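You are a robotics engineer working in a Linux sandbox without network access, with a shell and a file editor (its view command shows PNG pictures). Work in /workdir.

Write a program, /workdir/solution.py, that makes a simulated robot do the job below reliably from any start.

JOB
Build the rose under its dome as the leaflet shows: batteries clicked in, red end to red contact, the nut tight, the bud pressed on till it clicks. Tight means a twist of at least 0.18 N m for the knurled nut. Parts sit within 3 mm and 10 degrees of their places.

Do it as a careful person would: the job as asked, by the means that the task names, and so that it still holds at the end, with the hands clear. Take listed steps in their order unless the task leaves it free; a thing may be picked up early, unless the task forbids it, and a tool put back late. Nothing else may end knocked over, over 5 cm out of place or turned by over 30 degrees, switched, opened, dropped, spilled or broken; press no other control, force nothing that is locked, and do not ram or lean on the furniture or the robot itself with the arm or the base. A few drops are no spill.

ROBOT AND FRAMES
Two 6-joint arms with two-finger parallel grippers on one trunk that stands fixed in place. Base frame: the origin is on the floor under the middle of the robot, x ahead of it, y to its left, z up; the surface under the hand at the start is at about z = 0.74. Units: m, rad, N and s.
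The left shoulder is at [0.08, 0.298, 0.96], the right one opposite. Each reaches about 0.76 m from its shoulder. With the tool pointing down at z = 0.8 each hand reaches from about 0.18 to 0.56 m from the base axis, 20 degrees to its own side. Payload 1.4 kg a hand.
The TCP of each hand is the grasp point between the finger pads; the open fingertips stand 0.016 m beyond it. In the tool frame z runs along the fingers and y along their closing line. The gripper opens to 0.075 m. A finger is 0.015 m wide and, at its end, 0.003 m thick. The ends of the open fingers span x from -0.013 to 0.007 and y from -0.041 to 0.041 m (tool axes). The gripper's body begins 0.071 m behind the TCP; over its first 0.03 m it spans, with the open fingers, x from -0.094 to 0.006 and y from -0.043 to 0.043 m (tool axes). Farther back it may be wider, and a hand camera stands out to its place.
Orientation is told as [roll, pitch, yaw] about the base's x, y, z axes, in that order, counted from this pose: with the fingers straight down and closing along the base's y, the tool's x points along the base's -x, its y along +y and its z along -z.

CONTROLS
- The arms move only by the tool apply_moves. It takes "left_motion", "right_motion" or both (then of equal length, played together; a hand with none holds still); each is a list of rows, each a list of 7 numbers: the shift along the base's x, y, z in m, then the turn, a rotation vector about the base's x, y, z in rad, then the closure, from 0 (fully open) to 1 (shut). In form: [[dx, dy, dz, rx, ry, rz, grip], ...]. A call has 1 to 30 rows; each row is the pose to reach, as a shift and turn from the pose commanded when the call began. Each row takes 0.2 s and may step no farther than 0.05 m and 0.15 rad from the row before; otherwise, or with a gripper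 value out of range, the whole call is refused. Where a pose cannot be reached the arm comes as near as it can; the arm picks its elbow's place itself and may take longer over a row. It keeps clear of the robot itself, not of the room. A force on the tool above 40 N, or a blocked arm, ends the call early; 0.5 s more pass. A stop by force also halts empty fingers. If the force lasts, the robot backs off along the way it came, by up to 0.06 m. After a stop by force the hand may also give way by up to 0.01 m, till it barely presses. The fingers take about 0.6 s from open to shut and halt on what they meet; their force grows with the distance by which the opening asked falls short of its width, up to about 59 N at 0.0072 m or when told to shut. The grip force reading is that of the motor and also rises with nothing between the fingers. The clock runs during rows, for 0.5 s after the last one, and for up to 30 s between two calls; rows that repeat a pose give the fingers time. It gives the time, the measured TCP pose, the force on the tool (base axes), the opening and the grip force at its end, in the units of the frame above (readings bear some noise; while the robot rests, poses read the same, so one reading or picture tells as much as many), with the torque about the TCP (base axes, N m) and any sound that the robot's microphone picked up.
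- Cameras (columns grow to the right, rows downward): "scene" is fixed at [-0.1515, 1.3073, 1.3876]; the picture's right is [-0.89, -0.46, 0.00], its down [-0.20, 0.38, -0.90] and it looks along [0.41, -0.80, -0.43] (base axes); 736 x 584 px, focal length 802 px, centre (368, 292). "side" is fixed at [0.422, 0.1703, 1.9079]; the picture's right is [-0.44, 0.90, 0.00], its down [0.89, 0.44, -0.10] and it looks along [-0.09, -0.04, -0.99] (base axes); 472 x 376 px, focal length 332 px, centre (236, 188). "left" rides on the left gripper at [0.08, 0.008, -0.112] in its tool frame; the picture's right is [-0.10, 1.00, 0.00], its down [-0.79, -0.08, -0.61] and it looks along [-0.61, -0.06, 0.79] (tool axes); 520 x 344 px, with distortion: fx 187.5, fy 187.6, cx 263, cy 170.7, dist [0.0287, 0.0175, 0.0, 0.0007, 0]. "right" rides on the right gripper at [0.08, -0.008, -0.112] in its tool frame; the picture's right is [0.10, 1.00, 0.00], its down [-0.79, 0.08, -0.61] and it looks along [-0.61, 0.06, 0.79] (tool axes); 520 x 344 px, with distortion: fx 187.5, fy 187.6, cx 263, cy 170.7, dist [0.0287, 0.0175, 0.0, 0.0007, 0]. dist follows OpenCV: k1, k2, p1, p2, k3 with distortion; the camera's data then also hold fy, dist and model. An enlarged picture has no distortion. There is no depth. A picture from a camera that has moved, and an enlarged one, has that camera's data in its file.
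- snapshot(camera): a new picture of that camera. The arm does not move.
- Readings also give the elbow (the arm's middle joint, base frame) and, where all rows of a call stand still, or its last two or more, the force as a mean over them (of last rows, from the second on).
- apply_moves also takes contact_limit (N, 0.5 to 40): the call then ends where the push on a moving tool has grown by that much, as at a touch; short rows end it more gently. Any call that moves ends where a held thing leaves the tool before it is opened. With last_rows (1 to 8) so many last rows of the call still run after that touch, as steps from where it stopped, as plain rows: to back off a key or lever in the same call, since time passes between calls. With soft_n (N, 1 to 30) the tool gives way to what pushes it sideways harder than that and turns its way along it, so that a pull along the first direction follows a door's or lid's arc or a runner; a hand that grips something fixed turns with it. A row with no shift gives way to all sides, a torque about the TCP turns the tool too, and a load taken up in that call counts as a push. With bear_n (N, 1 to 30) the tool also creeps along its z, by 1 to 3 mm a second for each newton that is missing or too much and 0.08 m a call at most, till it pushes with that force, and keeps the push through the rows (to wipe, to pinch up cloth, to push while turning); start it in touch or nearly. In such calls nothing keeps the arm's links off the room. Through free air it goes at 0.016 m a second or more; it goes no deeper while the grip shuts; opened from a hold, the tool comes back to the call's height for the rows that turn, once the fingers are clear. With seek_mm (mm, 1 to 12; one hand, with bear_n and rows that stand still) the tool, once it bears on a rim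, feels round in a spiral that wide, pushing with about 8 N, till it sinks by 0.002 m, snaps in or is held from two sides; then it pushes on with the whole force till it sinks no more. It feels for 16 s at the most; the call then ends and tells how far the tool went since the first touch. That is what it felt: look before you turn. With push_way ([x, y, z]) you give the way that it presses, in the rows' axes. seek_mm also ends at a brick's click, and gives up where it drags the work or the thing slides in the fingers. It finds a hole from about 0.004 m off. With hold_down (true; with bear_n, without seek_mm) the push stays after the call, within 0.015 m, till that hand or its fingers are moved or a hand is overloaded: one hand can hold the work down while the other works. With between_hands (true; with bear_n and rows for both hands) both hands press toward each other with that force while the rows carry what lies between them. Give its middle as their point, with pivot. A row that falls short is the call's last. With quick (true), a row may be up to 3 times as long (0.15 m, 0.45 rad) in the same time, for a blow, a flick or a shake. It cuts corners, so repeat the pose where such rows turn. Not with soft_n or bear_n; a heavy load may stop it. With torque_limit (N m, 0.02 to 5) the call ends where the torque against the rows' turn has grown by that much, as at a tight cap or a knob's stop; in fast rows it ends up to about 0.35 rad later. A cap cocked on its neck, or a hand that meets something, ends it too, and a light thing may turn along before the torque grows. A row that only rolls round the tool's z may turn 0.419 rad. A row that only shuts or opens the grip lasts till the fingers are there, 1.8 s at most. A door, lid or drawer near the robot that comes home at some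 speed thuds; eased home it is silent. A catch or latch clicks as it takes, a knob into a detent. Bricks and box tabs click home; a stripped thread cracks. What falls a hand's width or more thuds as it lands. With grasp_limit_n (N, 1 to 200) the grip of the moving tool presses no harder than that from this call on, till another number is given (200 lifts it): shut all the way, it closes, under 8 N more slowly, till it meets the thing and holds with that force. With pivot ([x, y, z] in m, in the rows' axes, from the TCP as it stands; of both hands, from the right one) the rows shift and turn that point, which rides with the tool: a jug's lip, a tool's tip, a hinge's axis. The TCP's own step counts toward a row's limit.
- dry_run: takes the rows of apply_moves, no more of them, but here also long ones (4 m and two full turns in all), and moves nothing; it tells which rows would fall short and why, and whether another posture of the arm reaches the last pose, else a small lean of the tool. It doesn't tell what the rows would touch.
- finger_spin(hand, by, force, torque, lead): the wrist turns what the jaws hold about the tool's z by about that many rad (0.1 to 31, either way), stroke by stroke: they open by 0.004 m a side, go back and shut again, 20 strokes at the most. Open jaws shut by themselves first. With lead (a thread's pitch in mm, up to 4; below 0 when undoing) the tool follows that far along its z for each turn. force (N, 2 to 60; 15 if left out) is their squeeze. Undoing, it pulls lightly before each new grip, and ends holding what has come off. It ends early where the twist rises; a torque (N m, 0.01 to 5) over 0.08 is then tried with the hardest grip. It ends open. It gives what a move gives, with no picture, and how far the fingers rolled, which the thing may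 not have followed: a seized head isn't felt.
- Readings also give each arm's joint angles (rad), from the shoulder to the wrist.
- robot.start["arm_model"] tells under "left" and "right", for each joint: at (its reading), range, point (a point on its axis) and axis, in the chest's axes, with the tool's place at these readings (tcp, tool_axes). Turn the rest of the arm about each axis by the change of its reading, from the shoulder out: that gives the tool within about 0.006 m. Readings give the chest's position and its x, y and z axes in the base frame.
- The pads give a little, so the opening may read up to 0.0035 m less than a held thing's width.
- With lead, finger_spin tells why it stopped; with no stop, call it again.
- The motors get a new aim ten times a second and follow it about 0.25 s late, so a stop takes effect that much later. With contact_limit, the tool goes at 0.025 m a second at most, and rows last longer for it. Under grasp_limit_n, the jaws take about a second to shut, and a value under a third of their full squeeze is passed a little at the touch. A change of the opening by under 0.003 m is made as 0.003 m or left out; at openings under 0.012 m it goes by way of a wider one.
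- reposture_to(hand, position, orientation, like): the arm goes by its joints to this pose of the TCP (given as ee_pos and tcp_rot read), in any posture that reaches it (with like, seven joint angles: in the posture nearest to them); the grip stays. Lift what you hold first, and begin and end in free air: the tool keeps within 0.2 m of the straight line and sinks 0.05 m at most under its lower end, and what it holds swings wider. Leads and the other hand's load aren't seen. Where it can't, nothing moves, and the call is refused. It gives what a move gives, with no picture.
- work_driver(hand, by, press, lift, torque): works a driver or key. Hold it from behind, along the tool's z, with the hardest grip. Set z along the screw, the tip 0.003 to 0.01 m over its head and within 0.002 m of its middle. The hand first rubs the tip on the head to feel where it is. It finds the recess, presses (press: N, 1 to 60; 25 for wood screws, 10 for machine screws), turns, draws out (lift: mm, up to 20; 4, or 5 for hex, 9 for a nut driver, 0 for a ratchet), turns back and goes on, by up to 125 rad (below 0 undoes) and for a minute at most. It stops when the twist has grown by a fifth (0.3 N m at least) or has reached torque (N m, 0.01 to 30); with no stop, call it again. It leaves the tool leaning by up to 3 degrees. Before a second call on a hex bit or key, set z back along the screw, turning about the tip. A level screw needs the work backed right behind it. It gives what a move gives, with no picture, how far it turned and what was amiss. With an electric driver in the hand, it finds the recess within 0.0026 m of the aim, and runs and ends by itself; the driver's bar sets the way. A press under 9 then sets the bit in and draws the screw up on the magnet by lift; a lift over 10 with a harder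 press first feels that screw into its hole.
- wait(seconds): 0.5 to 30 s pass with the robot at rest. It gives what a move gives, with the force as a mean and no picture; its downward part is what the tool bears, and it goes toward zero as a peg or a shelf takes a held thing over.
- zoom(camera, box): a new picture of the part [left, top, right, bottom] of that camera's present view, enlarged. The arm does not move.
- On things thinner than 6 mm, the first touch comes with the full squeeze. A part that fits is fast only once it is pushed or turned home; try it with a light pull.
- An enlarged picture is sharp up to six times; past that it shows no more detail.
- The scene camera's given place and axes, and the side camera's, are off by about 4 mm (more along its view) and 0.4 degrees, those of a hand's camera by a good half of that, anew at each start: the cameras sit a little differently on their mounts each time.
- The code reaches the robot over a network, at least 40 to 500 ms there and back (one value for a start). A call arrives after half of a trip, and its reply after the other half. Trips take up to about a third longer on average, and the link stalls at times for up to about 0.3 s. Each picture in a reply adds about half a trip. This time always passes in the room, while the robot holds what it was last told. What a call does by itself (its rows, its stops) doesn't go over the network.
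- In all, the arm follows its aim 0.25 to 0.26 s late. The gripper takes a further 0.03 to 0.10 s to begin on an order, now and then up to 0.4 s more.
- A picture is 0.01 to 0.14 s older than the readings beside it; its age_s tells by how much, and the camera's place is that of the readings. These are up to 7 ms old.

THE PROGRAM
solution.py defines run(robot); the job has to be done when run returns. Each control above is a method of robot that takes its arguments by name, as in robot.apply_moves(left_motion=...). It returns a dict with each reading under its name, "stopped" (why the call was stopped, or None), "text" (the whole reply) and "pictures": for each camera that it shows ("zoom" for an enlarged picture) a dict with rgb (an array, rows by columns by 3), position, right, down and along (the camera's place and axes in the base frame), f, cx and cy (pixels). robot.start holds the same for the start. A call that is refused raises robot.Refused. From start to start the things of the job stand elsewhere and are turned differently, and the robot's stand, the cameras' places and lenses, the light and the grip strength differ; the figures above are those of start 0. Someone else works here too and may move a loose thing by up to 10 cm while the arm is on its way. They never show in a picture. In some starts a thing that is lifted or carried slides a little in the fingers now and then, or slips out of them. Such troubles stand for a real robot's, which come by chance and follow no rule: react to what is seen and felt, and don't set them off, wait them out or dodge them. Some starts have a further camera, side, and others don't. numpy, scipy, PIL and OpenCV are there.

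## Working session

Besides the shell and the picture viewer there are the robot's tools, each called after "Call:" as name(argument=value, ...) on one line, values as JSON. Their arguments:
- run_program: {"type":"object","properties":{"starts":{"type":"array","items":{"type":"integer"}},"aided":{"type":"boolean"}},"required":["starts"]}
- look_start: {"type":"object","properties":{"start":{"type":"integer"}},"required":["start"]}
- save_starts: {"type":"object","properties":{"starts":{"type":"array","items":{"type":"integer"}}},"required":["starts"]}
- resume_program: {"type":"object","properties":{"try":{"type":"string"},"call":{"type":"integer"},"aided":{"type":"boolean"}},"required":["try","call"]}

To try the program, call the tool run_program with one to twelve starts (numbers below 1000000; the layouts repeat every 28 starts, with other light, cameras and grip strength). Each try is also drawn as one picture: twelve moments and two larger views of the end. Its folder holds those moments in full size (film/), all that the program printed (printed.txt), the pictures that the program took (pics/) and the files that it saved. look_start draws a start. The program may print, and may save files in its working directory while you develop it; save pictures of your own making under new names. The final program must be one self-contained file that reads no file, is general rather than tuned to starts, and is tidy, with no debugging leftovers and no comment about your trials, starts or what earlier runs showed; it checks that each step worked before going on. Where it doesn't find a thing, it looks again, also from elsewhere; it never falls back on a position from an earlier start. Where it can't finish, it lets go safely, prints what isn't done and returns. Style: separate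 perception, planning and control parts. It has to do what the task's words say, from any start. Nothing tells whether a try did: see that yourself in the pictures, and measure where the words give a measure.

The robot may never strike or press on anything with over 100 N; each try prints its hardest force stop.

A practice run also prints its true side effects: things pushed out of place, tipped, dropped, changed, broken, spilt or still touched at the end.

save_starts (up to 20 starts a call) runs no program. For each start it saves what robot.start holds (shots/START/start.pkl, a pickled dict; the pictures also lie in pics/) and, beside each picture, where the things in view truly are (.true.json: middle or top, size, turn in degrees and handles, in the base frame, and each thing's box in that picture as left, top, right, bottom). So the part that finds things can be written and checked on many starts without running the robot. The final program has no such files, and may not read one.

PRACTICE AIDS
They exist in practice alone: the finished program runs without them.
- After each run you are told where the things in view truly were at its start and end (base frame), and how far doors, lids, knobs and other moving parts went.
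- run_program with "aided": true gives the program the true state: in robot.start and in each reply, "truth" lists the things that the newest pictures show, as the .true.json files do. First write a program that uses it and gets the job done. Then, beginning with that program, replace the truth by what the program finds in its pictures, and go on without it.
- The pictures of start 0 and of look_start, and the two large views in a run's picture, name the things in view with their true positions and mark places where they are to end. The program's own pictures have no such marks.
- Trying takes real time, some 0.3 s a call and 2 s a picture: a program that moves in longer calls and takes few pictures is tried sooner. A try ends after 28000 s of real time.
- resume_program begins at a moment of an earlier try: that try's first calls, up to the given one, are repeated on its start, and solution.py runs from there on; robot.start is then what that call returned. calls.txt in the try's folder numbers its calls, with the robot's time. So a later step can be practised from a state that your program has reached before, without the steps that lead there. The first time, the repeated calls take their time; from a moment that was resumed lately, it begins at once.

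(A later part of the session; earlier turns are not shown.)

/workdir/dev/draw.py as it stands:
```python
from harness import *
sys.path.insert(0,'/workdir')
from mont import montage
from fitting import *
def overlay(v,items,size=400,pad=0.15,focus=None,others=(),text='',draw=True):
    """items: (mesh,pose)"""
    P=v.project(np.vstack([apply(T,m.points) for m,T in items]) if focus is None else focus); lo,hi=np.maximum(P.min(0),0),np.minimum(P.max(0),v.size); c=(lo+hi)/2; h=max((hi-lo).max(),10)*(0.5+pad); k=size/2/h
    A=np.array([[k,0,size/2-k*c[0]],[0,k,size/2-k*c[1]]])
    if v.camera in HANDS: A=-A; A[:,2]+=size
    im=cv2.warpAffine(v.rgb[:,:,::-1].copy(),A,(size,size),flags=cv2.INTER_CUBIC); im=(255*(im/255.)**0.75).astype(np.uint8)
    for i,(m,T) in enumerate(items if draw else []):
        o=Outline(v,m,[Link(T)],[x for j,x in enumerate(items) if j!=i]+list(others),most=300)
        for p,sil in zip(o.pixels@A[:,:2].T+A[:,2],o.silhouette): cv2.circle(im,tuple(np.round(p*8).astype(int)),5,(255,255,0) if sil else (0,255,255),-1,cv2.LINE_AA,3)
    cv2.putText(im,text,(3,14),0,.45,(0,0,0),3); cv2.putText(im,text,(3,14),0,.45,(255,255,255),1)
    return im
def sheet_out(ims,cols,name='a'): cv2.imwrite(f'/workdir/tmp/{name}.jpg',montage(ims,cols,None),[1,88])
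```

```bash
cd /workdir; ls runs; ls runs/011_start0; ls runs/011_start0/pics | head -100; cat dev/harness.py; cat solution.py; cat dev/t_cal.py
```

```text
003_start0
004_start0
005_start0
006_start0
006_start28
007_start0
008_start0
009_start0
009_start1
009_start2
009_start4
009_start5
009_start6
011_start0
011_start1
calls.txt
film
film.png
pics
printed.txt
replies.pkl
solution.py
000_left.json
000_left.png
000_right.json
000_right.png
000_scene.json
000_scene.png
000_side.json
000_side.png
003_left.json
003_left.png
004_zoom.json
004_zoom.png
005_zoom.json
005_zoom.png
006_zoom.json
006_zoom.png
008_right.json
008_right.png
009_zoom.json
009_zoom.png
010_zoom.json
010_zoom.png
012_zoom.json
012_zoom.png
014_left.json
014_left.png
015_zoom.json
015_zoom.png
016_zoom.json
016_zoom.png
017_right.json
017_right.png
018_zoom.json
018_zoom.png
019_zoom.json
019_zoom.png
022_left.json
022_left.png
023_zoom.json
023_zoom.png
024_zoom.json
024_zoom.png
025_right.json
025_right.png
026_zoom.json
026_zoom.png
027_zoom.json
027_zoom.png
029_left.json
029_left.png
030_zoom.json
030_zoom.png
031_zoom.json
031_zoom.png
032_right.json
032_right.png
033_zoom.json
033_zoom.png
034_zoom.json
034_zoom.png
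037_left.json
037_left.png
038_zoom.json
038_zoom.png
039_zoom.json
039_zoom.png
040_right.json
040_right.png
041_zoom.json
041_zoom.png
042_zoom.json
042_zoom.png
044_left.json
044_left.png
045_zoom.json
045_zoom.png
046_zoom.json
046_zoom.png
047_right.json
047_right.png
048_zoom.json
048_zoom.png
049_zoom.json
049_zoom.png
052_left.json
052_left.png
053_zoom.json
053_zoom.png
054_zoom.json
054_zoom.png
055_right.json
055_right.png
056_zoom.json
056_zoom.png
057_zoom.json
057_zoom.png
059_left.json
059_left.png
060_zoom.json
060_zoom.png
"""dev: record and replay"""
import sys; sys.path.insert(0,'/workdir/src')
import pickle,time,os,glob,cv2,traceback
import numpy as np
np.set_printoptions(precision=4,suppress=True,linewidth=200)
def strip(r): return {k:({c:{a:b for a,b in p.items() if a!='rgb'} for c,p in v.items()} if k=='pictures' else v) for k,v in r.items()}
class Recorder:
    def __init__(s,robot,first=0):
        s.r=robot; s.start=robot.start; s.Refused=robot.Refused; s.n=first; s.f=open('replies.pkl','wb'); pickle.dump((first,'start',{},strip(robot.start)),s.f)
    def __getattr__(s,name):
        if name.startswith('__'): raise AttributeError(name)
        def call(**kw):
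            try: r=getattr(s.r,name)(**kw)
            except s.Refused as e:
                s.n+=1; pickle.dump((s.n,name,kw,{'refused':str(e)}),s.f); s.f.flush(); raise
            s.n+=1; pickle.dump((s.n,name,kw,strip(r)),s.f); s.f.flush(); return r
        return call
def records(run):
    out=[]
    with open(f'{run}/replies.pkl','rb') as f:
        while True:
            try: out.append(pickle.load(f))
            except EOFError: return out
def path_of(run): return run if run.startswith('/') else sorted(glob.glob(f'/workdir/runs/{run}*'))[-1]
class End(BaseException): pass
class Replay:
    class Refused(Exception): pass
    def __init__(s,run,after=None):
        s.run=path_of(run); s.log=records(s.run); s.i=0 if after is None else after-s.log[0][0]; s.n=s.log[s.i][0]; s.start=s.full(s.log[s.i]); s.base=s.log[0][0]
    def full(s,rec):
        n,name,kw,r=rec
        for c,p in (r.get('pictures') or {}).items():
            f=f'{s.run}/pics/{n:03d}_{c}.png'
            if os.path.exists(f): r={**r,'pictures':{**r['pictures'],c:{**p,'rgb':cv2.imread(f)[:,:,::-1].copy()}}}
        return r
    def __getattr__(s,name):
        if name.startswith('__'): raise AttributeError(name)
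        def call(**kw):
            s.i+=1
            if s.i>=len(s.log): raise End('end of record')
            rec=s.log[s.i]; s.n=rec[0]
            if rec[1]!=name or rec[2].get('camera')!=kw.get('camera'): raise End(f'call {rec[0]}: recorded {rec[1]} {rec[2].get("camera")}, asked {name} {kw.get("camera")}')
            if 'refused' in rec[3]: raise s.Refused(rec[3]['refused'])
            return s.full(rec)
        return call
import sys; sys.path.insert(0,'/workdir/dev')
from harness import *
from calibration import *
from control import *
from cameras import *
from survey import *
def run(robot):
    robot=Recorder(robot); t=time.time()
    cal=Calibration(); rig=Rig(robot,cal.arms); cams=Cameras(rig,cal)
    a,b,f=survey(rig,cams); print(len(a),len(b),time.time()-t)
    print({h:(x.stance.lag*1e3).round(1) for h,x in rig.arms.items()})
from draw import *
from calibration import *
from control import *
from cameras import *
from survey import *
def load(run):
    robot=Replay(run); cal=Calibration(); rig=Rig(robot,cal.arms); cams=Cameras(rig,cal)
    whole,views,fingers=survey(rig,cams); t=time.time(); good=calibrate(cams,whole,views,fingers); cal.place(views); print(run,good,len(cal.points),'%.1fs'%(time.time()-t))
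    return cal,rig,cams,views,fingers
if __name__=='__main__':
    ims=[]
    for run in sys.argv[1:]:
        cal,rig,cams,views,fingers=load(run)
        for h,a in cal.arms.items(): print((a.values.reshape(6,6)*1e3).round(1),(a.expected[:6]*1e3).round(1))
        print(cal.fixed)
        X,Y=np.meshgrid(np.arange(.86,.14,-.004),np.arange(.84,-.76,-.004),indexing='ij'); t=time.time()
        best=np.zeros(X.shape+(10,)); M=[covered(v,robot_shapes(v.stances),3) for v in views]; print(time.time()-t)
        for z in (.744,.752,.762,.775):
            P=np.stack([X,Y,0*X+z],-1); S=np.zeros(X.shape+(10,),np.float32); W=np.zeros(X.shape,np.float32)
            for v,m in zip(views,M):
                l=apply(inverse(v.pose),P); px=v.pixels(l); ok=v.inside(px)&(l[...,2]>.05); ij=px[ok].round().astype(int); ok[ok]=~m[ij[:,1],ij[:,0]]; ij=px[ok].round().astype(int)
                w=np.minimum(v.focal/np.linalg.norm(l[ok],axis=1),1000)**2*1e-6
                S[ok]+=v.palette(v.pyramid[0][ij[:,1],ij[:,0]])*w[:,None]; W[ok]+=w
            best=np.maximum(best,S/(W[...,None]+.3))
        print(time.time()-t)
        for cs in ((RED,GREEN,PINK),(BRASS,WOOD,WHITE),(BROWN,DARK,TABLE)): ims.append(cv2.resize((best[...,cs[::-1]]*255).astype(np.uint8),None,fx=2.4,fy=2.4))
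    n=len(ims)//3; sheet_out([ims[3*j+i] for i in range(3) for j in range(n)],n)
```

```bash
cd /workdir; cat src/geometry.py src/kinematics.py src/armmodel.py
```

```text
import numpy as np
from scipy.spatial.transform import Rotation

# ----------------------------------------------------------------------------
# Geometry: poses are 4x4 matrices, lengths are metres, angles radians.
# ----------------------------------------------------------------------------
MM = 1e-3
DEG = np.pi / 180
X_AXIS, Y_AXIS, UP = np.eye(3)


def unit(v):
    v = np.asarray(v, float)
    return v / np.maximum(np.linalg.norm(v, axis=-1, keepdims=True), 1e-12)


def skew(v):
    return np.array([[0, -v[2], v[1]], [v[2], 0, -v[0]], [-v[1], v[0], 0.0]])


def rotation(vector):
    """Rotation matrix of a rotation vector."""
    angle = np.linalg.norm(vector)
    if angle < 1e-12:
        return np.eye(3)
    k = skew(np.asarray(vector) / angle)
    return np.eye(3) + np.sin(angle) * k + (1 - np.cos(angle)) * k @ k


def rotation_vector(matrix):
    return Rotation.from_matrix(matrix).as_rotvec()


def pose(position=(0, 0, 0), matrix=None):
    result = np.eye(4)
    result[:3, 3] = position
    if matrix is not None:
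        result[:3, :3] = matrix
    return result


def turn(axis, angle):
    return pose(matrix=rotation(np.asarray(axis, float) * angle))


def inverse(transform):
    return np.linalg.inv(transform)


def apply(transform, points):
    """Points as placed by a pose, or by each of a stack of poses."""
    if transform.ndim == 2:
        return np.asarray(points) @ transform[:3, :3].T + transform[:3, 3]
    return points @ np.swapaxes(transform[..., :3, :3], -1, -2) + transform[..., None, :3, 3]


def shifted(transform, offset):
    """The pose moved by an offset given in its parent frame."""
    result = transform.copy()
    result[..., :3, 3] += offset
    return result


def nudged(transform, twist):
    """The pose shifted by twist[:3] and turned about its own origin by twist[3:]."""
    return pose(transform[:3, 3] + twist[:3], rotation(twist[3:]) @ transform[:3, :3])


def difference(goal, start):
    """The twist for which nudged(start, twist) is goal."""
    return np.r_[goal[:3, 3] - start[:3, 3], rotation_vector(goal[:3, :3] @ start[:3, :3].T)]


def wrap(angle, period=2 * np.pi):
    return (angle + period / 2) % period - period / 2


def frame(z, y):
    """Rotation matrix with this z axis and its y axis as near to y as may be."""
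    z = unit(z)
    x = unit(np.cross(y, z))
    return np.column_stack([x, np.cross(z, x), z])


def adjoint(transform):
    """Matrix that takes a twist in the pose's own axes to its parent frame."""
    result = np.kron(np.eye(2), transform[:3, :3])
    result[:3, 3:] = skew(transform[:3, 3]) @ transform[:3, :3]
    return result


def spread(shift, angle):
    """Covariance of a pose from its doubt along and about each axis."""
    return np.diag(np.r_[np.ones(3) * shift, np.ones(3) * angle] ** 2)


def between(start, goal, count):
    """So many poses on the straight way from start to goal, both included."""
    twist = difference(goal, start)
    return np.array([nudged(start, twist * share) for share in np.linspace(0, 1, count)])


def turn_angles(first, second):
    """The angles between poses."""
    trace = (first[..., :3, :3] * second[..., :3, :3]).sum((-1, -2))
    return np.arccos(np.clip((trace - 1) / 2, -1, 1))
import numpy as np
from scipy.spatial.transform import Rotation
from geometry import *

# ----------------------------------------------------------------------------
# Kinematics of the two arms.
# ----------------------------------------------------------------------------
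HANDS = ("left", "right")
TOOL_DOWN = np.diag([-1.0, 1.0, -1.0])
SHOULDER_HEIGHT = 0.96
UPPER_ARM, FOREARM = 0.264, np.hypot(0.245, 0.06)
FOREARM_BEND = np.arctan2(0.06, 0.245)
WRIST_LINK = 0.074
WRIST_IN_TOOL = np.array([-0.044, 0.0, -0.1663])
JOINT_LOW = np.array([-2.583, -1.536, 0.035, -1.536, 0.035, -2.059])
JOINT_HIGH = np.array([3.019, 2.059, 3.054, 1.536, 3.107, 2.059])
JOINT_HOME = np.array([0, 0, 0.5, 0.5, 0.5, 0]) * np.pi


class Chain:
    """Forward and closed-form inverse kinematics of one arm."""

    def __init__(self, hand):
        self.side = side = 1.0 if hand == "left" else -1.0
        self.foot = np.array([0.06, 0.3 * side, SHOULDER_HEIGHT])
        self.points = self.foot + np.array([[0, 0, 0], [0.02, 0, 0], [0.02, 0, 0.264], [0.265, 0, 0.324],
                                            [0.265, 0, 0.25], [0.265, 0, 0.2147]])
        self.axes = np.array([[0, 0, -side], [0, 1, 0], [0, 1, 0], [0, 1, 0], [side, 0, 0], [0, 0, side]], float)
        self.tool = pose(self.foot + [0.221, 0, 0.0837], TOOL_DOWN)
        self.twists = np.zeros((6, 4, 4))
        self.twists[:, :3, :3] = [skew(axis) for axis in self.axes]
        self.twists[:, :3, 3] = np.cross(self.points, self.axes)

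    def carried(self, joints):
        """How each link has moved from the home posture, for one posture or a stack of them."""
        angles = (np.asarray(joints) - JOINT_HOME)[..., None, None]
        moves = np.eye(4) + np.sin(angles) * self.twists + (1 - np.cos(angles)) * (self.twists @ self.twists)
        for i in range(1, 6):
            moves[..., i, :, :] = moves[..., i - 1, :, :] @ moves[..., i, :, :]
        return moves

    def links(self, joints):
        """Joint points, joint axes and the tool pose."""
        moves = self.carried(joints)
        points = (moves[:, :3, :3] @ self.points[..., None])[..., 0] + moves[:, :3, 3]
        return points, (moves[:, :3, :3] @ self.axes[..., None])[..., 0], moves[5] @ self.tool

    def forward(self, joints):
        return self.carried(joints)[..., 5, :, :] @ self.tool

    def jacobian(self, joints, point=None):
        points, axes, tool = self.links(joints)
        point = tool[:3, 3] if point is None else point
        return np.vstack([np.cross(axes, point - points).T, axes.T])

    def solve(self, tools):
        """Joint angles for one tool pose or a stack of them; NaN where out of reach."""
        tools = np.asarray(tools)
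        x, z = tools[..., :3, 0], tools[..., :3, 2]
        wrist = tools[..., :3, 3] + tools[..., :3, :3] @ WRIST_IN_TOOL - self.foot
        heading = np.arctan2(wrist[..., 1], wrist[..., 0])
        zero = np.zeros_like(heading)
        ahead = np.stack([np.cos(heading), np.sin(heading), zero], -1)
        across = np.stack([-np.sin(heading), np.cos(heading), zero], -1)
        pitch = np.arctan2(-z[..., 2], (z * ahead).sum(-1))
        pitch = wrap(pitch - np.pi / 2) + np.pi / 2
        swing = np.arcsin(np.clip((z * across).sum(-1), -1, 1))
        top = np.sin(pitch)[..., None] * ahead + np.cos(pitch)[..., None] * UP
        roll = np.arctan2((np.cross(top, -x) * -z).sum(-1), (top * -x).sum(-1))
        out = np.hypot(wrist[..., 0], wrist[..., 1]) - 0.02 - WRIST_LINK * np.cos(pitch)
        high = wrist[..., 2] + WRIST_LINK * np.sin(pitch)
        with np.errstate(invalid="ignore"):
            elbow = np.arccos((out ** 2 + high ** 2 - UPPER_ARM ** 2 - FOREARM ** 2) / (2 * UPPER_ARM * FOREARM))
        lean = np.arctan2(out, high) - np.arctan2(FOREARM * np.sin(elbow), UPPER_ARM + FOREARM * np.cos(elbow))
        elbow = elbow + FOREARM_BEND
        return np.stack([-self.side * heading, lean, elbow, pitch + np.pi / 2 - lean - elbow,
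                         np.pi / 2 + self.side * swing, self.side * roll], -1)

    @staticmethod
    def slack(joints):
        """How far the joints stand from their nearest end; negative beyond it."""
        room = np.minimum(joints - JOINT_LOW, JOINT_HIGH - joints)
        room[..., 2] = np.minimum(room[..., 2], joints[..., 2] - FOREARM_BEND - 0.2)
        return np.nan_to_num(room.min(-1), nan=-1.0)


CHAINS = {hand: Chain(hand) for hand in HANDS}


def read_tool(reply, hand):
    matrix = Rotation.from_euler("xyz", reply[hand + "_tcp_rot"]).as_matrix() @ TOOL_DOWN
    return pose(reply[hand + "_ee_pos"], matrix)


def read_joints(reply, hand):
    """The joint readings, steadied by the tool's reading."""
    joints = np.delete(np.array(reply[hand + "_joint angles"], float), 2)
    slopes = CHAINS[hand].jacobian(joints)
    miss = difference(read_tool(reply, hand), CHAINS[hand].forward(joints))
    return joints + slopes.T @ np.linalg.solve(slopes @ slopes.T + spread(0.45, 1.45), miss)
import numpy as np
from geometry import *
from kinematics import *

# ----------------------------------------------------------------------------
# Where an arm truly is, given what its motors read.
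# ----------------------------------------------------------------------------
JOINT_STIFFNESS = np.array([80.0, 80.0, 80.0, 10.0, 10.0, 10.0])
LINK_MASSES = np.array([1.47, 0.98, 0.47, 0.40, 0.70])
JOINT_SCATTER = np.array([1.1, 0.6, 0.6, 0.6, 0.8, 0.8]) * 1e-3


def camera_mount(side):
    axes = np.array([[-0.0973 * side, 0.9953, 0.0], [-0.7873, -0.077 * side, -0.6117]])
    return pose([0.0796, 0.0079 * side, -0.1115], frame(np.cross(*axes), axes[1]))


class ArmModel:
    """An arm with its errors: camera seat, joint zeros, flex, play and the seat of its foot."""

    SEAT, ZERO, FLEX, PLAY, LAG, FOOT = (slice(6 * i, 6 * i + 6) for i in range(6))
    USUAL = np.r_[np.zeros(12), [0, 0.8, 1.0, 5.0, 8.0, 0], [0, 0, 0, 1.5, 1.5, 0],
                  [-300, -60, -50, -50, -100, -130], np.zeros(6)] * 1e-3
    DOUBT = np.r_[[2.5, 2.5, 4, 4, 4, 4], [20, 20, 20, 35, 30, 30], [0.01, 0.4, 0.6, 2, 4, 0.01],
                  [0.01, 0.01, 0.01, 1.5, 1.5, 0.01], [100, 40, 30, 30, 60, 60], [15, 15, 15, 15, 15, 0.01]] * 1e-3

    def __init__(self, hand):
        self.hand = hand
        self.chain = CHAINS[hand]
        self.mount = camera_mount(self.chain.side)
        self.values, self.expected, self.doubt = self.USUAL.copy(), self.USUAL.copy(), np.diag(self.DOUBT ** 2)

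    @property
    def foot(self):
        shift = self.values[self.FOOT]
        return pose(self.chain.foot + shift[:3], rotation(shift[3:])) @ pose(-self.chain.foot)

    @property
    def camera_in_tool(self):
        seat = self.values[self.SEAT]
        return self.mount @ pose(seat[:3], rotation(seat[3:]))

    def weight_torques(self, joints):
        points, axes, tool = self.chain.links(joints)
        centres = np.vstack([(points[1:5] + points[2:6]) / 2, apply(tool, [-0.044, 0, -0.09])])
        arms = centres[None] - points[:, None]
        carried = np.arange(6)[:, None] <= np.arange(1, 6)[None]
        moments = np.cross(arms, -9.81 * UP) * (LINK_MASSES * carried)[..., None]
        return (moments.sum(1) * axes).sum(1)

    def terms(self, joints, lag):
        """Matrix that turns the zero, flex, play and lag values into joint errors."""
        torque = self.weight_torques(joints)
        lag = np.clip(lag, [-0.007, -0.06, -0.06, -0.06, -0.02, -0.02], [0.007, 0.06, 0.06, 0.06, 0.02, 0.02])
        return np.hstack([np.eye(6), np.diag(torque), np.diag(np.tanh(torque / 0.03)), np.diag(lag)])

    def joint_errors(self, joints, lag):
        return self.terms(joints, lag) @ self.values[self.ZERO.start:self.LAG.stop]

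    def tool(self, joints, lag):
        """True tool pose at these readings; lag is the command less the reading."""
        return self.foot @ self.chain.forward(joints + self.joint_errors(joints, lag))

    def solve(self, tools):
        """The true joint angles for these tool poses."""
        return self.chain.solve(inverse(self.foot) @ tools)

    def forward(self, joints):
        return self.foot @ self.chain.forward(joints)

    def slack(self, joints):
        """How far both the true angles and their readings stand from the joints' ends."""
        return np.minimum(self.chain.slack(joints), self.chain.slack(joints - self.values[self.ZERO]))

    def camera(self, joints, lag):
        """True camera pose, and how it changes with the model's values and with the joints."""
        terms = self.terms(joints, lag)
        true = joints + terms @ self.values[self.ZERO.start:self.LAG.stop]
        placed = self.chain.forward(true) @ self.camera_in_tool
        by_joints = self.chain.jacobian(true, placed[:3, 3])
        by_foot = np.eye(6)
        by_foot[:3, 3:] = -skew(placed[:3, 3] - self.chain.foot)
        by_seat = np.kron(np.eye(2), placed[:3, :3])
        return self.foot @ placed, np.hstack([by_seat, by_joints @ terms, by_foot]), by_joints
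```

```bash
cd /workdir; cat src/meshes.py src/shapes.py src/robotshape.py src/colours.py
```

```text
from functools import cached_property
import numpy as np
from geometry import *

# ----------------------------------------------------------------------------
# Triangle meshes. The builders take millimetres.
# ----------------------------------------------------------------------------
RED, GREEN, PINK, BRASS, DARK, BROWN, WOOD, WHITE, GLASS, TABLE = range(10)
UNKNOWN = -1


class Solid:
    """A skin over a stack of rings, with one colour or one for each band."""

    def __init__(self, rings, colour, closed=False):
        rings = np.asarray(rings, float) * MM
        count, around = rings.shape[:2]
        index = np.arange(count * around).reshape(count, around)
        lower, upper = (index, np.roll(index, -1, 0)) if closed else (index[:-1], index[1:])
        quads = np.stack([lower, np.roll(lower, -1, 1), np.roll(upper, -1, 1), upper], -1).reshape(-1, 4)
        self.points = rings.reshape(-1, 3)
        self.faces = quads[:, [0, 1, 2, 0, 2, 3]].reshape(-1, 3)
        self.colours = np.repeat(np.broadcast_to(colour, len(lower)), 2 * around)
        if np.linalg.det((self.points - self.points.mean(0))[self.faces]).sum() < 0:
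            self.faces = self.faces[:, ::-1]

    def at(self, transform):
        self.points = apply(transform, self.points)
        return self


def lathe(profile, colour, around=32, closed=False, square=()):
    """A turned solid from (radius, height) pairs; the rings listed in square are squares of that half width."""
    angles = np.arange(around) * 2 * np.pi / around
    circle = np.stack([np.cos(angles), np.sin(angles)], 1)
    rings = []
    for index, (radius, height) in enumerate(profile):
        scale = 1 / abs(circle).max(1, keepdims=True) if index in square else 1 + (np.pi / around) ** 2 / 3
        rings.append(np.column_stack([circle * scale * max(radius, 1e-3), np.full(around, height)]))
    return Solid(rings, colour, closed)


def capped(rings, colour):
    rings = np.asarray(rings, float)
    ends = [ring.mean(0) + (ring - ring.mean(0)) * 1e-3 for ring in rings[[0, -1]]]
    return Solid([ends[0], *rings, ends[1]], colour)


def block(low, high, colour):
    outline = [(low[0], low[1]), (high[0], low[1]), (high[0], high[1]), (low[0], high[1])]
    return capped([[(x, y, z) for x, y in outline] for z in (low[2], high[2])], colour)


def sheet(grid, thickness, colour):
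    """A thin wall about a grid of points."""
    half = unit(np.cross(np.gradient(grid, axis=0), np.gradient(grid, axis=1))) * thickness / 2
    share = np.r_[1e-3, np.ones(len(grid)), 1e-3][:, None, None]
    rows = np.r_[0, np.arange(len(grid)), -1]
    return Solid(np.hstack([grid[rows] + half[rows] * share, (grid[rows] - half[rows] * share)[:, ::-1]]), colour)


class Mesh:
    """Solids joined into one body, with the edges that can show in a picture."""

    def __init__(self, *solids):
        starts = np.cumsum([0] + [len(solid.points) for solid in solids])
        self.points = np.vstack([solid.points for solid in solids])
        self.faces = np.vstack([solid.faces + start for solid, start in zip(solids, starts)])
        self.colours = np.concatenate([solid.colours for solid in solids])
        corners = self.points[self.faces]
        normals = np.cross(corners[:, 1] - corners[:, 0], corners[:, 2] - corners[:, 0])
        self.areas = np.linalg.norm(normals, axis=1) / 2
        self.normals = normals / np.maximum(2 * self.areas, 1e-30)[:, None]
        self.offsets = (self.normals * corners[:, 0]).sum(1)
        self.middle = (self.points.min(0) + self.points.max(0)) / 2
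        self.radius = np.linalg.norm(self.points - self.middle, axis=1).max()
        pairs = np.stack([self.faces, np.roll(self.faces, -1, 1)], -1).reshape(-1, 2)
        keys = pairs.min(1) * len(self.points) + pairs.max(1)
        order = np.argsort(keys, kind="stable")
        twins = np.flatnonzero(np.diff(keys[order]) == 0)
        self.edges, self.sides = pairs[order[twins]], np.stack([order[twins], order[twins + 1]], 1) // 3
        first, second = self.normals[self.sides.T]
        along = unit(self.points[self.edges[:, 1]] - self.points[self.edges[:, 0]])
        self.convex = (np.cross(first, second) * along).sum(1) > 0
        self.marked = ((first * second).sum(1) < 0.77) | (np.ptp(self.colours[self.sides], axis=1) > 0)

    def outline(self, eye):
        """Edges seen from the eye, each with a seen face on its left; those faces; which edges are silhouettes."""
        left, right = (self.normals @ eye > self.offsets)[self.sides.T]
        chosen = np.flatnonzero(((left != right) & self.convex) | (left & right & self.marked))
        flip = ~left[chosen]
        return (np.where(flip[:, None], self.edges[chosen, ::-1], self.edges[chosen]),
                self.sides[chosen, flip.astype(int)], (left != right)[chosen])

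    def scatter(self, gap):
        """Points about this far apart on the surface, and the faces that they lie on."""
        count = int(self.areas.sum() / gap ** 2 * 6) + 50
        faces = np.searchsorted(np.cumsum(self.areas), (np.arange(count) + 0.5) / count * self.areas.sum())
        u, v = np.sqrt(np.arange(count) * 0.7548777 % 1), np.arange(count) * 0.5698403 % 1
        points = (self.points[self.faces[faces]] * np.stack([1 - u, u * (1 - v), u * v], 1)[..., None]).sum(1)
        points, faces = np.vstack([self.points[self.faces[:, 0]], points]), np.r_[np.arange(len(self.faces)), faces]
        kept = np.unique(np.floor(points / gap).astype(int), axis=0, return_index=True)[1]
        return points[kept], faces[kept]
import numpy as np
from geometry import *
from meshes import *

# ----------------------------------------------------------------------------
# The shapes of the kit's parts and of the things on the bench, in millimetres.
# Each stands on z = 0 with its axis along z, as it does in the finished rose.
# ----------------------------------------------------------------------------
TABLE_HEIGHT = 0.74
BATTERY_SIDE, BATTERY_HEIGHT = 29, 21
PETAL_CIRCLE = 13


def at(x=0, y=0, z=0, yaw=0, pitch=0, roll=0):
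    """A pose from millimetres and degrees."""
    return pose(np.array([x, y, z]) * MM, rotation(UP * yaw * DEG) @ rotation(Y_AXIS * pitch * DEG)
                @ rotation(X_AXIS * roll * DEG))


def rod(radius, low, high, colour, square=False):
    return lathe([(0, low), (radius, low), (radius, high), (0, high)], colour, 8 if square else 12,
                 square=range(4) if square else ())


def base_shape():
    """The label faces -y and the red contacts stand on the +x side."""
    solids = [lathe([(0, 0), (76, 0), (76, 28), (73, 36), (64.5, 36), (64.5, 30), (52, 30), (52, 10), (0, 10)], BROWN, 48),
              lathe([(0, 10), (8, 10), (8, 53), (7, 54), (3.25, 54), (3.25, 27), (0, 27)], BRASS, 24, square=(4, 5))]
    for y in (-BATTERY_SIDE, BATTERY_SIDE):
        for x, colour in ((16, RED), (-16, WHITE)):
            solids.append(block((x - 2.9, y - 7.4, 10), (x + 2.9, y + 7.4, 14), DARK))
            solids += [block((x - 2.9, y + 7.4 * way, 10), (x + 2.9, y + 10.3 * way, 21.3), DARK) for way in (1, -1)]
            solids.append(block((26.3 * np.sign(x), y - 3.8, 10), (28.1 * np.sign(x), y + 3.8, 26), colour))
    return Mesh(*solids)


def battery_shape():
    """Centred on its middle, the red end up."""
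    return Mesh(lathe([(0, -25), (7, -25), (7, 8.8), (7, 23.7), (2.6, 23.7), (2.6, 25.2), (0, 25.2)],
                      [DARK, DARK, RED, RED, WHITE, WHITE], 20))


def stem_shape():
    return Mesh(lathe([(0, 0), (2.4, 0), (3, 0.8), (3, 105), (2.44, 106), (0, 106)], GREEN, 8, square=range(6)),
                lathe([(0, 105), (2.5, 105), (2.5, 110.4), (1.5, 112), (0, 112)], GREEN, 16))


def leaf_shape():
    """The blade points along +x."""
    x = np.array([8.6, 11.8, 14.9, 18.5, 21.5, 24.9, 27.8, 29.4, 31.2, 34.5, 37.6, 40.8, 44.1, 47.2, 50.1])
    half = np.array([0.5, 2.9, 6.5, 11.3, 12.1, 14.8, 13.6, 14, 14.6, 12, 11.5, 8.2, 6.4, 3.3, 0.9])
    u = (x - x[0]) / np.ptp(x)
    z = 8.63 + 8.58 * u + 4 * u * (1 - u) * (3.28 + 2.06 * u)
    blade = np.stack([np.stack([x, side * half, z + 0.28 * abs(side) * half], 1) for side in (-1, 0, 1)], 1)
    collar = lathe([(3.25, 0), (6.1, 0), (7, 0.9), (7, 13.1), (6.1, 14), (3.25, 14)], GREEN, 24, True, (0, 5))
    return Mesh(collar, sheet(blade, 1.16, GREEN), rod(1.3, 6, 9.6, GREEN).at(at(z=8.5, pitch=90)))


def calyx_shape():
    cup = lathe([(3.25, 0), (7.1, 0), (7, 2), (16.4, 6.6), (19.5, 11), (19.5, 19), (3.25, 19)], GREEN, 32, True, (0, 6))
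    holes = [block((PETAL_CIRCLE - 2.25, -2.25, 18), (PETAL_CIRCLE + 2.25, 2.25, 19.02), DARK).at(at(yaw=90 * k))
             for k in range(4)]
    return Mesh(cup, *holes)


def petal_wall(up, across):
    """Points of a petal's wall for shares up (0 to 1) and across (-1 to 1); the tab's root is the origin."""
    t = up * (1 - 0.23 * across ** 2 - 0.02 * across ** 4)
    radius = 14.86 + 13.59 * t ** 0.72 + 4 * t * (1 - t) * (11.64 - 3.86 * t) + 14.28 * t ** 6
    angle = np.interp(up, [0, 0.1, 0.2, 0.3, 0.4, 1], [10.3, 24, 32.3, 37.2, 39.5, 39.8]) * across * DEG
    return np.stack([radius * np.cos(angle) - PETAL_CIRCLE, radius * np.sin(angle), 0.68 + 39.56 * t], -1)


def petal_shape():
    """The flower's outside is +x."""
    wall = petal_wall(np.linspace(0, 1, 11)[:, None], np.linspace(-1, 1, 9))
    tab = lathe([(0, -12), (1.1, -12), (2, -11.1), (2, 1.5), (0, 1.5)], RED, 8, square=range(5))
    return Mesh(sheet(wall, 1.33, RED), tab)


def ring_shape(lobes, height, radius, half_angle, bulge, overlap):
    across = np.linspace(-1, 1, 7)
    t = np.linspace(0, 1, 7)[:, None] ** 1.3 * (1 - 0.2 * across ** 2)
    out = (7.5 + (radius - 7.5) * np.sin(t * np.pi / 2) + 4 * t * (1 - t) * bulge * (1.85 - 1.7 * t)
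           + across * (overlap + (1 - overlap) * t))
    angle = half_angle * DEG * across
    wall = np.stack([out * np.cos(angle), out * np.sin(angle), 3.7 + (height - 3.7) * t], -1)
    hub = lathe([(4.47, 0), (7.5, 0), (7.5, 8.5), (4.47, 8.5)], RED, 16, True)
    return Mesh(hub, *[sheet(wall, 1, RED).at(at(yaw=360 * k / lobes)) for k in range(lobes)])


def dome_shape():
    crown = [(61 * np.cos(t), 112 + 48 * np.sin(t)) for t in np.linspace(0, np.pi / 2, 8)]
    knob = [(0, 159.2), (10.8, 159.2), (6.8, 162.9), (6.8, 167), (11.8, 170), (11.8, 180), (9.3, 182), (0, 182)]
    return Mesh(lathe([(61, 0)] + crown, GLASS, 40), lathe(knob, BRASS, 24))


def far_board_shape():
    return Mesh(block((-55, -135, 0), (55, 135, 16), WOOD), *[rod(4, 15, 28, WOOD).at(at(-30, y)) for y in (-10, 90)])


def near_board_shape():
    pegs = [(-30, -47.5, 3, 26), (-30, 37.5, 3, 26), (-30, 122.5, 3, 26), (30, 57.5, 3, 21), (30, -52.5, 2.2, 18)]
    return Mesh(block((-55, -137.5, 0), (55, 137.5, 12), WOOD),
                *[rod(half, 11, top, WOOD, True).at(at(x, y)) for x, y, half, top in pegs])


def cradle_shape():
    return Mesh(block((-40, -35, 0), (40, 35, 8), WOOD),
                *[block((x - 1.5, y - 3, 7), (x + 1.5, y + 3, 15.5), WOOD) for x in (-31, -13, 13, 31) for y in (-16, 16)])


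def tray_shape():
    corners = np.array([(-1, -1, 0), (1, -1, 0), (1, 1, 0), (-1, 1, 0)])
    return Mesh(capped([corners * (48 - inset, 58.5 - inset, 0) + (0, 0, z)
                        for inset, z in ((0, 0), (0, 23), (2.5, 23), (2.5, 3))], RED))


def leaflet_shape():
    """The stand with a margin round it; the sheet's lower edge lies along y and leans back toward +x."""
    section = [(-6, 0), (-6, 4), (150, 275), (175, 275), (200, 0)]
    return Mesh(capped([[(x, y, z) for x, z in section] for y in (-235, 235)], WHITE))


class Kind:
    """A sort of thing: its shape, its main colour, its symmetry about z (0 for round) and how it tends to lie."""

    def __init__(self, name, mesh, colour, symmetry=1, rests=((0, 0),), count=1):
        self.name, self.mesh, self.colour, self.symmetry, self.count = name, mesh, colour, symmetry, count
        self.rests = [at(pitch=pitch) @ at(yaw=spin) for pitch, spin in rests]
        for rest in self.rests:
            rest[2, 3] = -apply(rest, mesh.points)[:, 2].min()


BASE = Kind("base", base_shape(), BROWN)
BATTERY = Kind("battery", battery_shape(), RED, 0, [(90, 0)], 2)
COVER = Kind("cover", Mesh(lathe([(8.6, 0), (56, 0), (56, 4), (17, 4), (15, 14), (8.6, 14)], GREEN, 40, True)), GREEN, 0)
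NUT = Kind("nut", Mesh(lathe([(8.4, 0), (15.5, 0), (15.5, 8.4), (14.5, 9.4), (8.4, 9.4)], BRASS, 32, True)), BRASS, 0)
STEM = Kind("stem", stem_shape(), GREEN, 4)
LEAF = Kind("leaf", leaf_shape(), GREEN, 1, [(21, 0), (23.5, 28), (23.5, -28)], 3)
CALYX = Kind("calyx", calyx_shape(), GREEN, 4)
PETAL = Kind("petal", petal_shape(), RED, 1, [(65.5, 9), (65.5, -9)], 4)
LARGE_RING = Kind("large ring", ring_shape(5, 40, 25.5, 46.1, 2.95, 0.26), RED, 5)
SMALL_RING = Kind("small ring", ring_shape(3, 35, 17.5, 76.8, 1.45, 0.09), RED, 3)
BUD = Kind("bud", Mesh(lathe([(0, 7), (2.6, 7), (2.6, 0.8), (3.4, 0), (6.2, 0), (6.9, 6), (8.5, 14), (8.5, 25.7),
                              (4, 34), (0, 34)], PINK, 20)), PINK, 0, [(90, 0), (0, 0)])
DOME = Kind("dome", dome_shape(), BRASS, 0)
FAR_BOARD = Kind("far board", far_board_shape(), WOOD)
NEAR_BOARD = Kind("near board", near_board_shape(), WOOD)
CRADLE = Kind("cradle", cradle_shape(), WOOD, 2)
TRAY = Kind("tray", tray_shape(), RED, 2)
LEAFLET = Kind("leaflet", leaflet_shape(), WHITE)
from functools import lru_cache
import numpy as np
from geometry import *
from kinematics import *
from meshes import *
from shapes import *

# ----------------------------------------------------------------------------
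# The robot's own shape.
# ----------------------------------------------------------------------------
FULL_OPENING = 0.075
FINGERTIP = 0.016


def finger_rings(gap):
    """Sections of the finger on the tool's +y side, this many millimetres from the middle."""
    levels = [(16, -4.4, 1.6), (14.5, -5.6, 3.2), (0, -18.6, 6), (-10, -27.4, 7.7), (-20, -36.4, 11.3),
              (-33, -48.1, 17), (-43, -60.9, 21.1), (-50, -74.5, 23.9), (-55, -92, 25.4), (-62, -94, 25)]
    return np.array([[(6.2, (16 - z) * 0.05, z), (6.2, outer, z), (back, outer, z), (back, (16 - z) * 0.05, z)]
                     for z, back, outer in levels]) + (0, gap, 0)


PALM = Mesh(block((-95, -44, -90), (7, 44, -62), DARK), block((-95, -16, -111), (-74, 16, -90), DARK),
            rod(30, -200, -90, DARK).at(at(-44)), block((-15, -5, -131), (80, 5, -119), DARK),
            block((-12, -13, 0), (12, 13, 26), DARK).at(at(80, 0, -113, pitch=142)))
ARM_LINKS = [Mesh(rod(48, -105, 45, DARK)),
             Mesh(rod(42, 0, 264, UNKNOWN), rod(42, -48, 48, DARK).at(at(z=264, roll=90))),
             Mesh(rod(38, 30, 245, UNKNOWN).at(at(z=60, pitch=90)), rod(40, 0, 70, DARK).at(at(15, pitch=20)),
                  rod(36, -42, 42, DARK).at(at(245, 0, 60, roll=90))),
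             Mesh(rod(33, 38, 105, DARK).at(at(z=-74, pitch=90)), block((-30, -34, -50), (62, 34, 0), DARK))]
STAND = Mesh(block((-85, -435, 790), (165, 435, 856), DARK), rod(30, 850, 1700, DARK).at(at(-45)))


@lru_cache(64)
def fingers_shape(width):
    return Mesh(*[capped(finger_rings(width / 2 / MM) * (1, side, 1), DARK) for side in (1, -1)])


def link_poses(model, joints):
    """The poses of the arm's links up to the wrist, then of the tool, at these true joint angles."""
    ends = np.array([pose(point) for point in model.chain.points[:5]] + [model.chain.tool])
    return (model.foot @ model.chain.carried(joints) @ ends)[..., [0, 1, 2, 3, 5], :, :]


def robot_shapes(stances):
    """The robot's meshes with their poses."""
    placed = [(STAND, np.eye(4))]
    for stance in stances.values():
        poses = link_poses(stance.model, stance.true_joints)
        placed += [*zip([*ARM_LINKS, PALM], poses), (fingers_shape(stance.width), poses[-1])]
    return placed
import cv2
import numpy as np
from meshes import *

# ----------------------------------------------------------------------------
# Colours, told by log(R/G) and log(B/G) against the table's, and by brightness.
# ----------------------------------------------------------------------------
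# colour, middle, spread
SHADES = [
    (RED, (1.45, 0.22, -0.55), (0.40, 0.28, 0.5)),
    (GREEN, (-0.42, -0.42, -0.85), (0.20, 0.28, 0.5)),
    (PINK, (0.65, 0.27, 0.1), (0.15, 0.12, 0.35)),
    (BRASS, (0.45, -1.25, -0.5), (0.22, 0.45, 0.7)),
    (DARK, (0.08, 0.17, -1.15), (0.12, 0.17, 0.45)),
    (BROWN, (0.48, -0.08, -1.0), (0.18, 0.18, 0.5)),
    (WOOD, (0.47, -0.45, 0.1), (0.10, 0.15, 0.35)),
    (WHITE, (0.13, 0.1, 0.4), (0.07, 0.10, 0.3)),
    (TABLE, (0.0, 0.0, 0.1), (0.06, 0.08, 0.35)),
]


def shades(rgb):
    logs = np.log(rgb.astype(np.float32) + 4)
    return np.stack([logs[..., 0] - logs[..., 1], logs[..., 2] - logs[..., 1],
                     np.log((rgb.sum(-1, dtype=np.float32) + 12) / 384)], -1)


class Palette:
    """A table of each colour's chance for the pixels of one camera."""

    LEVELS = 64

    def __init__(self, tint=(0, 0)):
        levels = np.linspace(0, 1, self.LEVELS) ** 2 * 255
        seen = shades(np.stack(np.meshgrid(levels, levels, levels, indexing="ij"), -1).reshape(-1, 3)) - np.float32([*tint, 0])
        chances = np.zeros((len(seen), TABLE + 1), np.float32)
        for colour, middle, width in SHADES:
            off = (seen - np.float32(middle)) / np.float32(width)
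            chances[:, colour] += (1 + (off * off).sum(1) / 10) ** -6.5 / np.prod(width)
        self.chances = chances / chances.sum(1, keepdims=True)

    def __call__(self, rgb):
        level = (np.sqrt(rgb * np.float32(1 / 255)) * (self.LEVELS - 1) + 0.5).astype(np.int32)
        return self.chances[(level[..., 0] * self.LEVELS + level[..., 1]) * self.LEVELS + level[..., 2]]


def table_tint(pictures):
    """The commonest shade of middling brightness in these pictures: that of the table."""
    seen = np.vstack([shades(cv2.GaussianBlur(rgb, (0, 0), 1.5)[::4, ::4]).reshape(-1, 3) for rgb in pictures])
    seen = seen[(seen[:, 2] > -0.3) & (seen[:, 2] < 0.5)]
    counts, reds, blues = np.histogram2d(seen[:, 0], seen[:, 1], [np.arange(-0.3, 0.3, 0.01), np.arange(-0.7, 0.2, 0.01)])
    red, blue = np.unravel_index(cv2.GaussianBlur(counts, (0, 0), 1).argmax(), counts.shape)
    return reds[red] + 0.005, blues[blue] + 0.005
```

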